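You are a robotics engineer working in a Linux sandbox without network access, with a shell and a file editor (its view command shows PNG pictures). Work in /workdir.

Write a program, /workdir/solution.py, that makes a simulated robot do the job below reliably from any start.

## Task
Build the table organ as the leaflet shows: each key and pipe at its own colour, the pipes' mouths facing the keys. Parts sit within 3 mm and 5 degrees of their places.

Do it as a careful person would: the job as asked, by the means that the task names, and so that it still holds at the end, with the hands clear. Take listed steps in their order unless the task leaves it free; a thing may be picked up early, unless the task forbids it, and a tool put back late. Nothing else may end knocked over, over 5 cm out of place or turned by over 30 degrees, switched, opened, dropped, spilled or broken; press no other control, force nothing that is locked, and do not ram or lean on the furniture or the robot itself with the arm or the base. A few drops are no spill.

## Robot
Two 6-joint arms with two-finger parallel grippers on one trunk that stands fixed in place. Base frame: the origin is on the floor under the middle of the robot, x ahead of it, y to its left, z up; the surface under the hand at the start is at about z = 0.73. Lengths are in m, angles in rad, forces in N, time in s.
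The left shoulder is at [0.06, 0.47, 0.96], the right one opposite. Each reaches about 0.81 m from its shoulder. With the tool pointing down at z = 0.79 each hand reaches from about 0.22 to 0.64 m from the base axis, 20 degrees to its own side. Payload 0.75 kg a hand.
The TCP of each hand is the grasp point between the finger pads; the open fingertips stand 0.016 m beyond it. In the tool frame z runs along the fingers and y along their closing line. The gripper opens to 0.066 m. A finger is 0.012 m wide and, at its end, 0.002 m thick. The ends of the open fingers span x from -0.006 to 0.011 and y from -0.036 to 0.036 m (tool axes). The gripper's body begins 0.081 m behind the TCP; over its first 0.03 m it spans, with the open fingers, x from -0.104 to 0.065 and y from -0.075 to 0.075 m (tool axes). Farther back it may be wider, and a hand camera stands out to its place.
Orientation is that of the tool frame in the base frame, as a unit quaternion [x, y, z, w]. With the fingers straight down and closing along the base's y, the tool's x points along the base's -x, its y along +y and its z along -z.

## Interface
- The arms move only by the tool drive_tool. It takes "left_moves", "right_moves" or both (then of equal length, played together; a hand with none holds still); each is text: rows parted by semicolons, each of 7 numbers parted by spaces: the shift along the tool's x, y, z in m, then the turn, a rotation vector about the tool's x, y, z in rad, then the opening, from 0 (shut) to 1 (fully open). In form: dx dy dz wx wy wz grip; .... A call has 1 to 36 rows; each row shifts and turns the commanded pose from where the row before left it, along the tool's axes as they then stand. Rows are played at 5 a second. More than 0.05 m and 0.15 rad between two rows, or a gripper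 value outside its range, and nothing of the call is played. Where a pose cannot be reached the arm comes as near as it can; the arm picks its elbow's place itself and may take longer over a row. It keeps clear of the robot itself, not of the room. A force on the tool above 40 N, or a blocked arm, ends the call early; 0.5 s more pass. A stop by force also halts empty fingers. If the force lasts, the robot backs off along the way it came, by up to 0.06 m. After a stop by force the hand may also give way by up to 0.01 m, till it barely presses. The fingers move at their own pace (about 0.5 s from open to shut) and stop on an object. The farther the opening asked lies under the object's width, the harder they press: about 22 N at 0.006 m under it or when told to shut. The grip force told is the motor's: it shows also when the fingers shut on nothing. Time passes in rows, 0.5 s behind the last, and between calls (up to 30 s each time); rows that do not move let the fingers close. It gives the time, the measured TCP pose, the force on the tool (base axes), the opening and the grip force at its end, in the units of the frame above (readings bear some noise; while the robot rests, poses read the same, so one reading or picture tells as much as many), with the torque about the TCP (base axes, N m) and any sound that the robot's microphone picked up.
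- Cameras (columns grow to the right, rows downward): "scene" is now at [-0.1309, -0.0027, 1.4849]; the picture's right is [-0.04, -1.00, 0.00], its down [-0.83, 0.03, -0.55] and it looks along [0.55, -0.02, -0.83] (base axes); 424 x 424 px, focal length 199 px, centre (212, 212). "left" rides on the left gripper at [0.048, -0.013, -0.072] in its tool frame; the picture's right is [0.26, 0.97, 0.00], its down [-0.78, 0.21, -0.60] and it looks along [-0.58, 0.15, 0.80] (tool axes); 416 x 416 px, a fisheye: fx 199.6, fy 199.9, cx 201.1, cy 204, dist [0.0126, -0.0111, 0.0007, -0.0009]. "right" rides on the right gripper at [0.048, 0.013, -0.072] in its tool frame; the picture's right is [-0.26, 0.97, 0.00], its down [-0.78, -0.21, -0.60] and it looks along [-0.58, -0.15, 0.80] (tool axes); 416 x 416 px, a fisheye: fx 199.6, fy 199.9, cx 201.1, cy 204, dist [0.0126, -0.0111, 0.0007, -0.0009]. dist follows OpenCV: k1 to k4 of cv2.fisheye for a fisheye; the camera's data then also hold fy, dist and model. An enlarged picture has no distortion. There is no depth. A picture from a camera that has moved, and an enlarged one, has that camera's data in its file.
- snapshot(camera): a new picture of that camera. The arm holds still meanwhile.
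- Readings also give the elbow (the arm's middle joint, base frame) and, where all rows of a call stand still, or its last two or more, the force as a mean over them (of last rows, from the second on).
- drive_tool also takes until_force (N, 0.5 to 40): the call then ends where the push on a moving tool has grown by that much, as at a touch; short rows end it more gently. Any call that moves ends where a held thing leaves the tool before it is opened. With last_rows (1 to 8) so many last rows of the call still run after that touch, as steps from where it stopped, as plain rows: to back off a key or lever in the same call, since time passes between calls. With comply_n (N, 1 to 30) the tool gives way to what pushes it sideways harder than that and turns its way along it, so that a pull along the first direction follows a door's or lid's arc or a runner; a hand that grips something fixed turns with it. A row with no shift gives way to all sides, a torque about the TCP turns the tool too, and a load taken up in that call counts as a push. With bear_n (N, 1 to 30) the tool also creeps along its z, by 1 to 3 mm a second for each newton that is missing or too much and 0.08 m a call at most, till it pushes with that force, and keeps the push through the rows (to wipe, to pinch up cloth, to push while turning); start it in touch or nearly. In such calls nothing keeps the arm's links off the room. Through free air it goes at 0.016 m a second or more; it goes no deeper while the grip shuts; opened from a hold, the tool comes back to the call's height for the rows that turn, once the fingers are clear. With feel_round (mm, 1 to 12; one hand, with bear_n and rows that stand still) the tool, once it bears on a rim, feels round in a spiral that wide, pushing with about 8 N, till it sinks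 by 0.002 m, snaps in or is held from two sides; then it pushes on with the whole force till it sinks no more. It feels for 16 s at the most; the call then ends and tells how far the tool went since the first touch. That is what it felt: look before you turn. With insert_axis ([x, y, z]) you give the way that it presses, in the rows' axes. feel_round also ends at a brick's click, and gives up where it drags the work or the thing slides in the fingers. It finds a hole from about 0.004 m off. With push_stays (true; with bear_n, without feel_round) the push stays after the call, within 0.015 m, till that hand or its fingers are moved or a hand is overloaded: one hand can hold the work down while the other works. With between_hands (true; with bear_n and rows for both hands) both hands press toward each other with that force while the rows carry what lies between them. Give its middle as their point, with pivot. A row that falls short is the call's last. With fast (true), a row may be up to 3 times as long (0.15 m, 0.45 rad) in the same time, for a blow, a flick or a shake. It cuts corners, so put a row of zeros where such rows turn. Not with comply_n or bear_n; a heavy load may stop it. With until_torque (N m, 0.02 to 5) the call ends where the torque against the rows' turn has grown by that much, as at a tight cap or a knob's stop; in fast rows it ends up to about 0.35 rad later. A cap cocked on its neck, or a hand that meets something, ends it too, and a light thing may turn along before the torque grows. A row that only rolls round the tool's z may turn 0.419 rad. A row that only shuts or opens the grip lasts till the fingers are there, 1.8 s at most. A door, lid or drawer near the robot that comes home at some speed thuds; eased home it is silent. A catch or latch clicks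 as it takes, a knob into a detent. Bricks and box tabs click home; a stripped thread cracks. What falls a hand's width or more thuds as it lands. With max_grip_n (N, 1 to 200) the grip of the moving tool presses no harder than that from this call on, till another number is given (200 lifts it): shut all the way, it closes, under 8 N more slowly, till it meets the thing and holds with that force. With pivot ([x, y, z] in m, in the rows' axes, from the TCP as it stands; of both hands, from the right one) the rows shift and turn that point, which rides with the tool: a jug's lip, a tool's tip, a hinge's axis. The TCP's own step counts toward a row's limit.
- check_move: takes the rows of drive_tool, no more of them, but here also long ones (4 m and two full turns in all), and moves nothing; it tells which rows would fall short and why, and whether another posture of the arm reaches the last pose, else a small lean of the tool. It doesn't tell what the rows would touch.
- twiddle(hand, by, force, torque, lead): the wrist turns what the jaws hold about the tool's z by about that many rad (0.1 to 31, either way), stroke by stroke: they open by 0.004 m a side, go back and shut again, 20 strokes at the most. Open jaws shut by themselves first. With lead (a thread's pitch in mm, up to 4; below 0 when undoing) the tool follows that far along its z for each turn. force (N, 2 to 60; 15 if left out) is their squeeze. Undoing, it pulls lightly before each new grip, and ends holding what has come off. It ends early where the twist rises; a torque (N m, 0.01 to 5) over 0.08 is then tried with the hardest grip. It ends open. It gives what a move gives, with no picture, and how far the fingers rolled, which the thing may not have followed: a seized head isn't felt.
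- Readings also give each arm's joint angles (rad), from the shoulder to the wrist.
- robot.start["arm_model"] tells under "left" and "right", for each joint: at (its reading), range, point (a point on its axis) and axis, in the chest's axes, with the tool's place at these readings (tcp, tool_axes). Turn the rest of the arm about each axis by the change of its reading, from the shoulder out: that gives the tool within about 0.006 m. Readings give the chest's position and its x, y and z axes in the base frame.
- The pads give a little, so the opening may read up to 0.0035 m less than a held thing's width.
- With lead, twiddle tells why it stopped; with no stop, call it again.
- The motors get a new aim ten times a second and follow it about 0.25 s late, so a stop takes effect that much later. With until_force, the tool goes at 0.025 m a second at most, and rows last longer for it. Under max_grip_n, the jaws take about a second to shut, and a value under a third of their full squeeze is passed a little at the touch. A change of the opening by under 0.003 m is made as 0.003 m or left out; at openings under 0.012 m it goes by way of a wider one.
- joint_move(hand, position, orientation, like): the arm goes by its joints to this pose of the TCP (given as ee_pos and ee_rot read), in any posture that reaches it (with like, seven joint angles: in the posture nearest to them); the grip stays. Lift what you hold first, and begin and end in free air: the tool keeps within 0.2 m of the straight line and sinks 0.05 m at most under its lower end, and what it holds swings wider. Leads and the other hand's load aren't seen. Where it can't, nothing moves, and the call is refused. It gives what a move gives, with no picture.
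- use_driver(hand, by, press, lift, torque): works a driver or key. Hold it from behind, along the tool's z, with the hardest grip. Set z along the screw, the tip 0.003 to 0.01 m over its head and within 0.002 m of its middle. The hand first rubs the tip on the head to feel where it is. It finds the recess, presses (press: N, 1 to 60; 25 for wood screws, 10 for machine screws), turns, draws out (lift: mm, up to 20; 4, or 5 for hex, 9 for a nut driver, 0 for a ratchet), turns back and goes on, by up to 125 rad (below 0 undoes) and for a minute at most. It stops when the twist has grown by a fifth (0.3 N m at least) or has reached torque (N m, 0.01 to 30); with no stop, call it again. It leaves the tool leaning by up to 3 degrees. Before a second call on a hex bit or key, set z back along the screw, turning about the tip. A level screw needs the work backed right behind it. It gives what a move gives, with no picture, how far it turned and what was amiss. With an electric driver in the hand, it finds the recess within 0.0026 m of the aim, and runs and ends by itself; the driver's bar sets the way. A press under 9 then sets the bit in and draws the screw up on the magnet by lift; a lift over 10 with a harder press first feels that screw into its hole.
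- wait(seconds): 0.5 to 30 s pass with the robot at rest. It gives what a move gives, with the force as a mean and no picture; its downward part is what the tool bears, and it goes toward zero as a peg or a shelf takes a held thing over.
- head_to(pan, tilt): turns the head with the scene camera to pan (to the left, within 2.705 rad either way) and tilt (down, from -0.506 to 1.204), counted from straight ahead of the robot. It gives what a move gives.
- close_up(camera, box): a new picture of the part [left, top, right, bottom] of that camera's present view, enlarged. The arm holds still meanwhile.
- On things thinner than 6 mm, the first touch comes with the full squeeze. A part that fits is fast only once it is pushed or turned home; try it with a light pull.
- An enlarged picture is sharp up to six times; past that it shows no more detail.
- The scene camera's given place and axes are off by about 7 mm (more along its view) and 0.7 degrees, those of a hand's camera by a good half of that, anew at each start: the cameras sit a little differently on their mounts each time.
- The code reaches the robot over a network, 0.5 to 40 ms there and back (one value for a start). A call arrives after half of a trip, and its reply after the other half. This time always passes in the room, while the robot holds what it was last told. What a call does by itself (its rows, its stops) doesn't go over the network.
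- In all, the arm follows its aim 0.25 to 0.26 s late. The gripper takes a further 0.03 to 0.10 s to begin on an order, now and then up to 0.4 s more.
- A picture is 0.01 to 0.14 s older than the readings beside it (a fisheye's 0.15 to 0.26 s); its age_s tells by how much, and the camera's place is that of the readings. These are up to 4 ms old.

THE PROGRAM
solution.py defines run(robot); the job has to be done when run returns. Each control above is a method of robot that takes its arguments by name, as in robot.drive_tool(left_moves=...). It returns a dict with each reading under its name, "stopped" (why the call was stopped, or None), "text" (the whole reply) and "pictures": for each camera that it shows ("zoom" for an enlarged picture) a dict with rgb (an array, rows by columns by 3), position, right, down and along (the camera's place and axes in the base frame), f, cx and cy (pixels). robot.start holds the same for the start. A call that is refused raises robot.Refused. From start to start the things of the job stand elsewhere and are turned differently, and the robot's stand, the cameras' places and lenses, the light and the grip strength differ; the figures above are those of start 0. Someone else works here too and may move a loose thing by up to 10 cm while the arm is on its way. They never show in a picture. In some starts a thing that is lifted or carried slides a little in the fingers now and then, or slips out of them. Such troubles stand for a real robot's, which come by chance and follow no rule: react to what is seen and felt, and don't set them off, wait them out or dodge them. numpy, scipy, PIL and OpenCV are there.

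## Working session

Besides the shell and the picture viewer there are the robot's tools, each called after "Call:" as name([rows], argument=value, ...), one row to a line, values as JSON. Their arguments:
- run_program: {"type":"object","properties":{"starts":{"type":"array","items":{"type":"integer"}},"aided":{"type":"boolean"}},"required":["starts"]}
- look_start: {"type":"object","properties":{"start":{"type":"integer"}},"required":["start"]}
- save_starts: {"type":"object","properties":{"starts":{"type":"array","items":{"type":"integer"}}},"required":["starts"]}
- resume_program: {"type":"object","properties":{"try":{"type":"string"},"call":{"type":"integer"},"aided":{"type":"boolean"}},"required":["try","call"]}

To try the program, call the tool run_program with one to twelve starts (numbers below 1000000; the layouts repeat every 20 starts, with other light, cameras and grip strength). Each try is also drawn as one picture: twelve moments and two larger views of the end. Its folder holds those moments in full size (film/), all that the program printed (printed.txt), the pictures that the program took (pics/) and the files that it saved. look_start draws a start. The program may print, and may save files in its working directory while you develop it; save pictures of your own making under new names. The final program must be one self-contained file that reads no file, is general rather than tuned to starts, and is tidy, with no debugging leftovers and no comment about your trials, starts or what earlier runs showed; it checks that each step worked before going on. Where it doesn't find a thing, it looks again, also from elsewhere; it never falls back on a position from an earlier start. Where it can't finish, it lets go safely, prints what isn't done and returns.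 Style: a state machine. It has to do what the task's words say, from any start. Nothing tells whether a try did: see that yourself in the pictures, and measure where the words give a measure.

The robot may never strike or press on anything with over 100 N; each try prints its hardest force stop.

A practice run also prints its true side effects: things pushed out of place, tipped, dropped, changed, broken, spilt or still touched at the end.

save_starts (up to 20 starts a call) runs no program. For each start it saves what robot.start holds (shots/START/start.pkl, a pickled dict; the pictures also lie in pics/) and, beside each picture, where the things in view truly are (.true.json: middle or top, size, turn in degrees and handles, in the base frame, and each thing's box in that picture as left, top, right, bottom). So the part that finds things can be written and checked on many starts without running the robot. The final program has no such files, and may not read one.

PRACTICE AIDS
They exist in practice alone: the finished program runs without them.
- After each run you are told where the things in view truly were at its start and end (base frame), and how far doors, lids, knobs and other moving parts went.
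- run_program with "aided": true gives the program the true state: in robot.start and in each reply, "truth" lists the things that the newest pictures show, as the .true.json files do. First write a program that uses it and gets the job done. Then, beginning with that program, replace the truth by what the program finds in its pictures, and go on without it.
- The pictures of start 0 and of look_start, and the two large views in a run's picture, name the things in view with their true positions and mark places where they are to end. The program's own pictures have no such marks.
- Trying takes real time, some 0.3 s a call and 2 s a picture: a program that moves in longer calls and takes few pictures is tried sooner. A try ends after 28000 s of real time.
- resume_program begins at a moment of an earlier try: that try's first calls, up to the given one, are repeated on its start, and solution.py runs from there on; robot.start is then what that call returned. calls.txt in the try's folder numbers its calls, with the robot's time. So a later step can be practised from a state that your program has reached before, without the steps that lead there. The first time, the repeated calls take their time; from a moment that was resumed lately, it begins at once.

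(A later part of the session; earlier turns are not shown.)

View /workdir/tmp/ends_056_0.png

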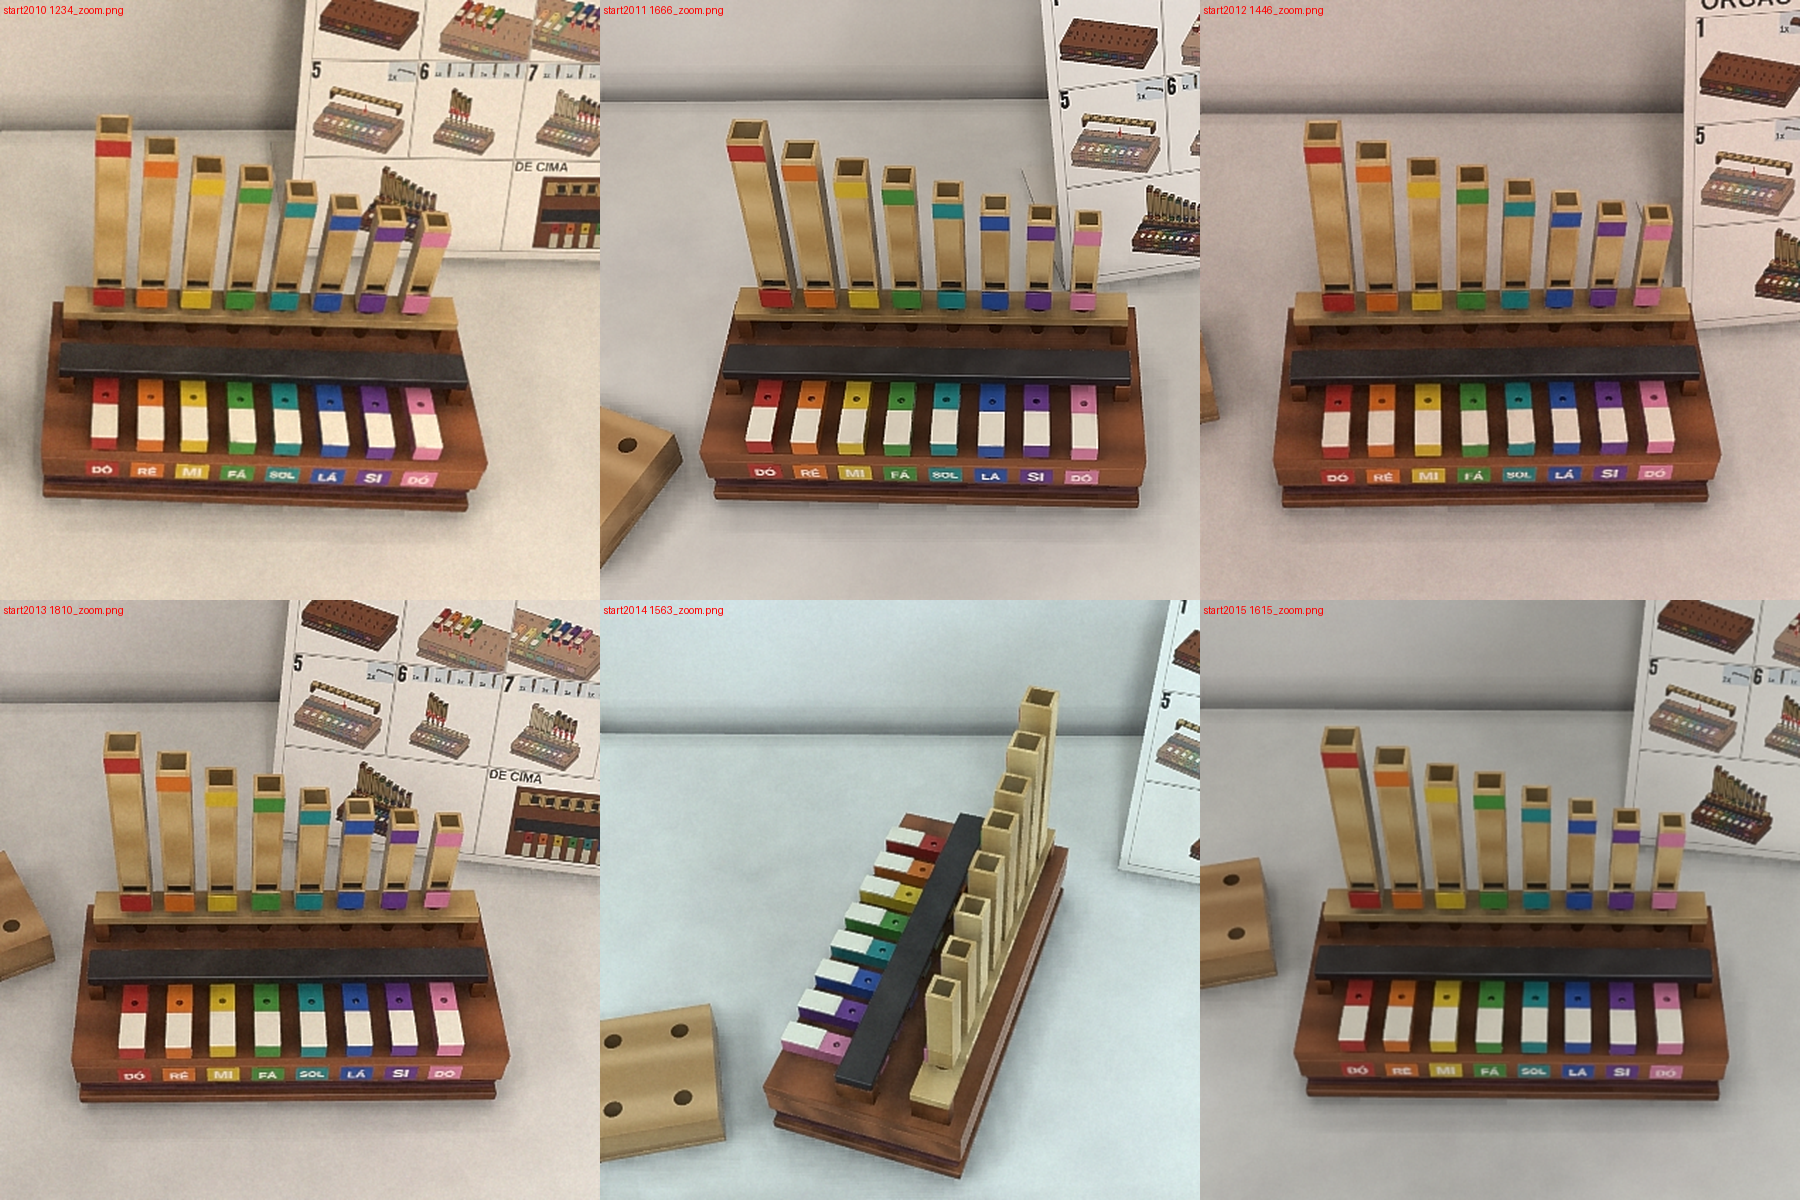

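View /workdir/tmp/ends_056_1.png

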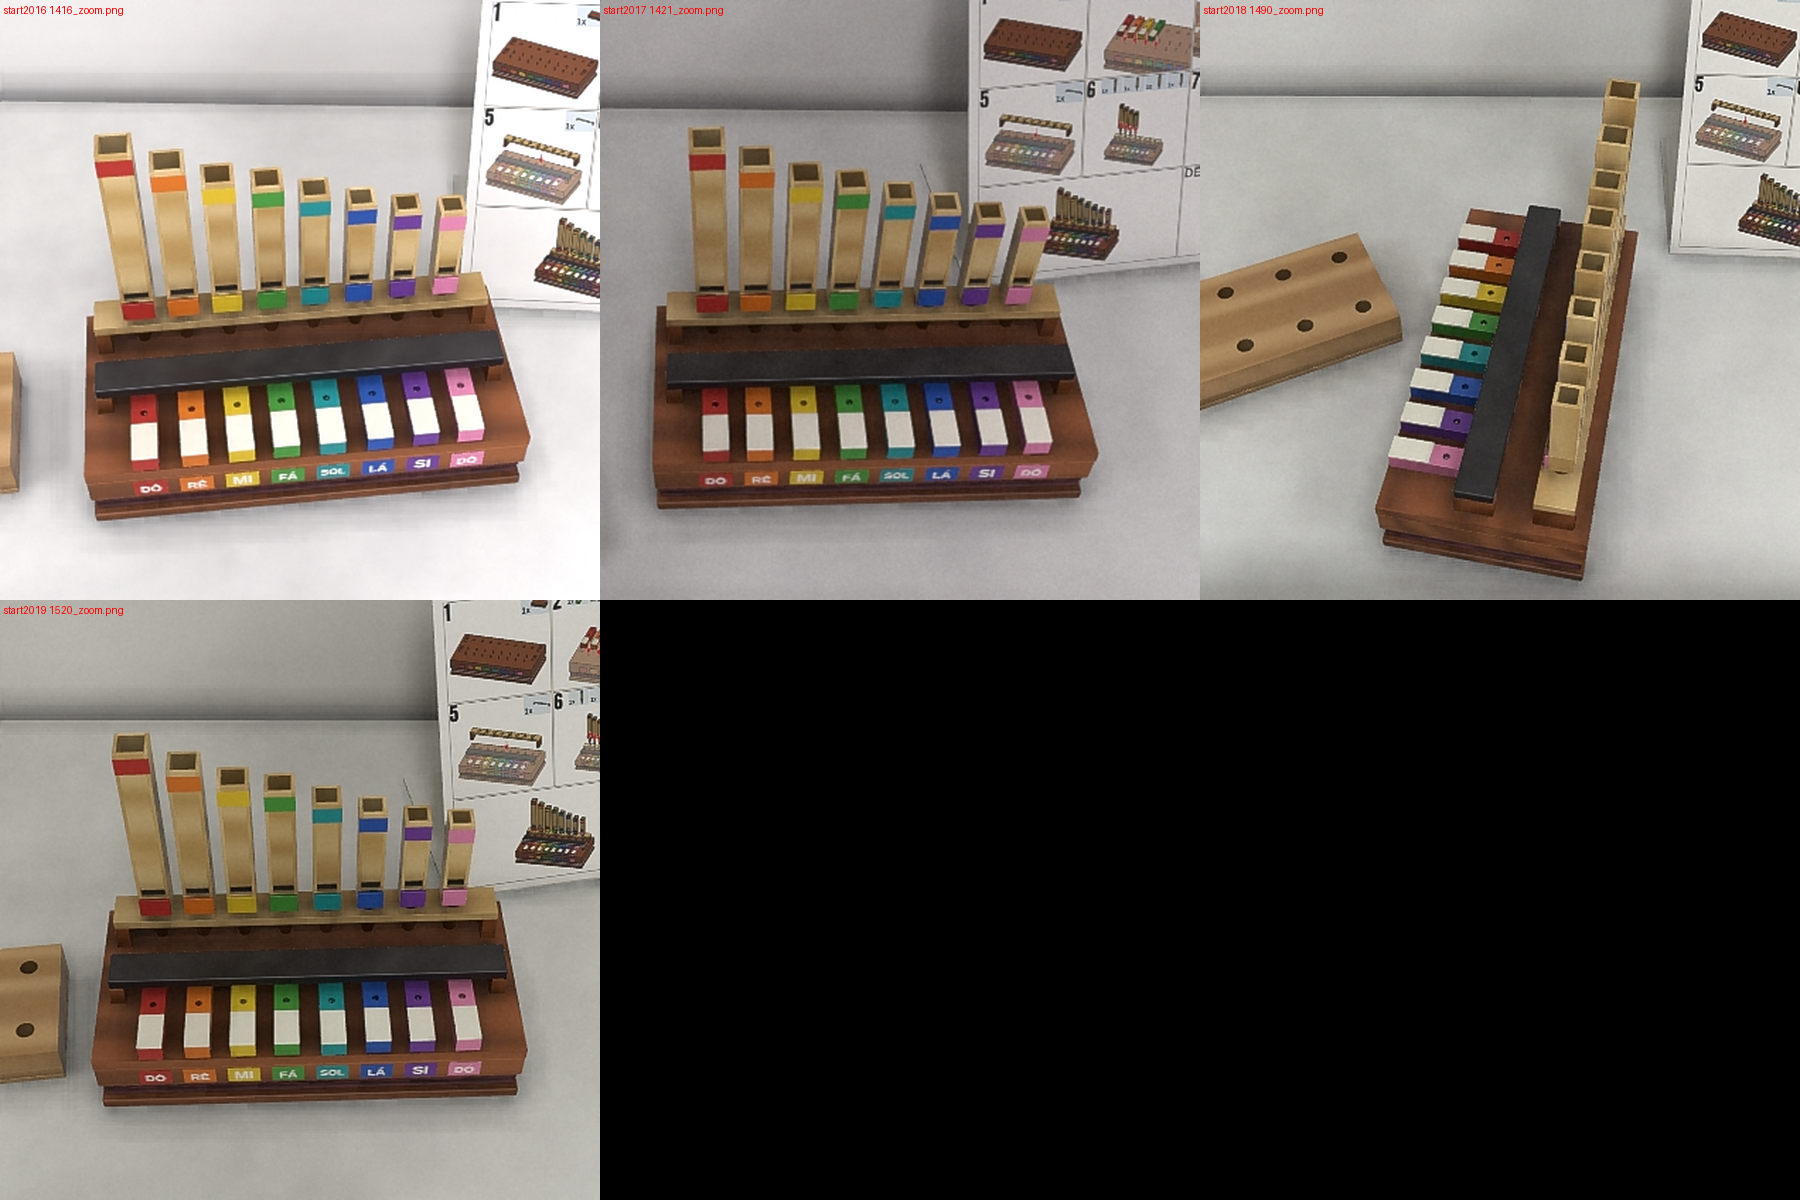

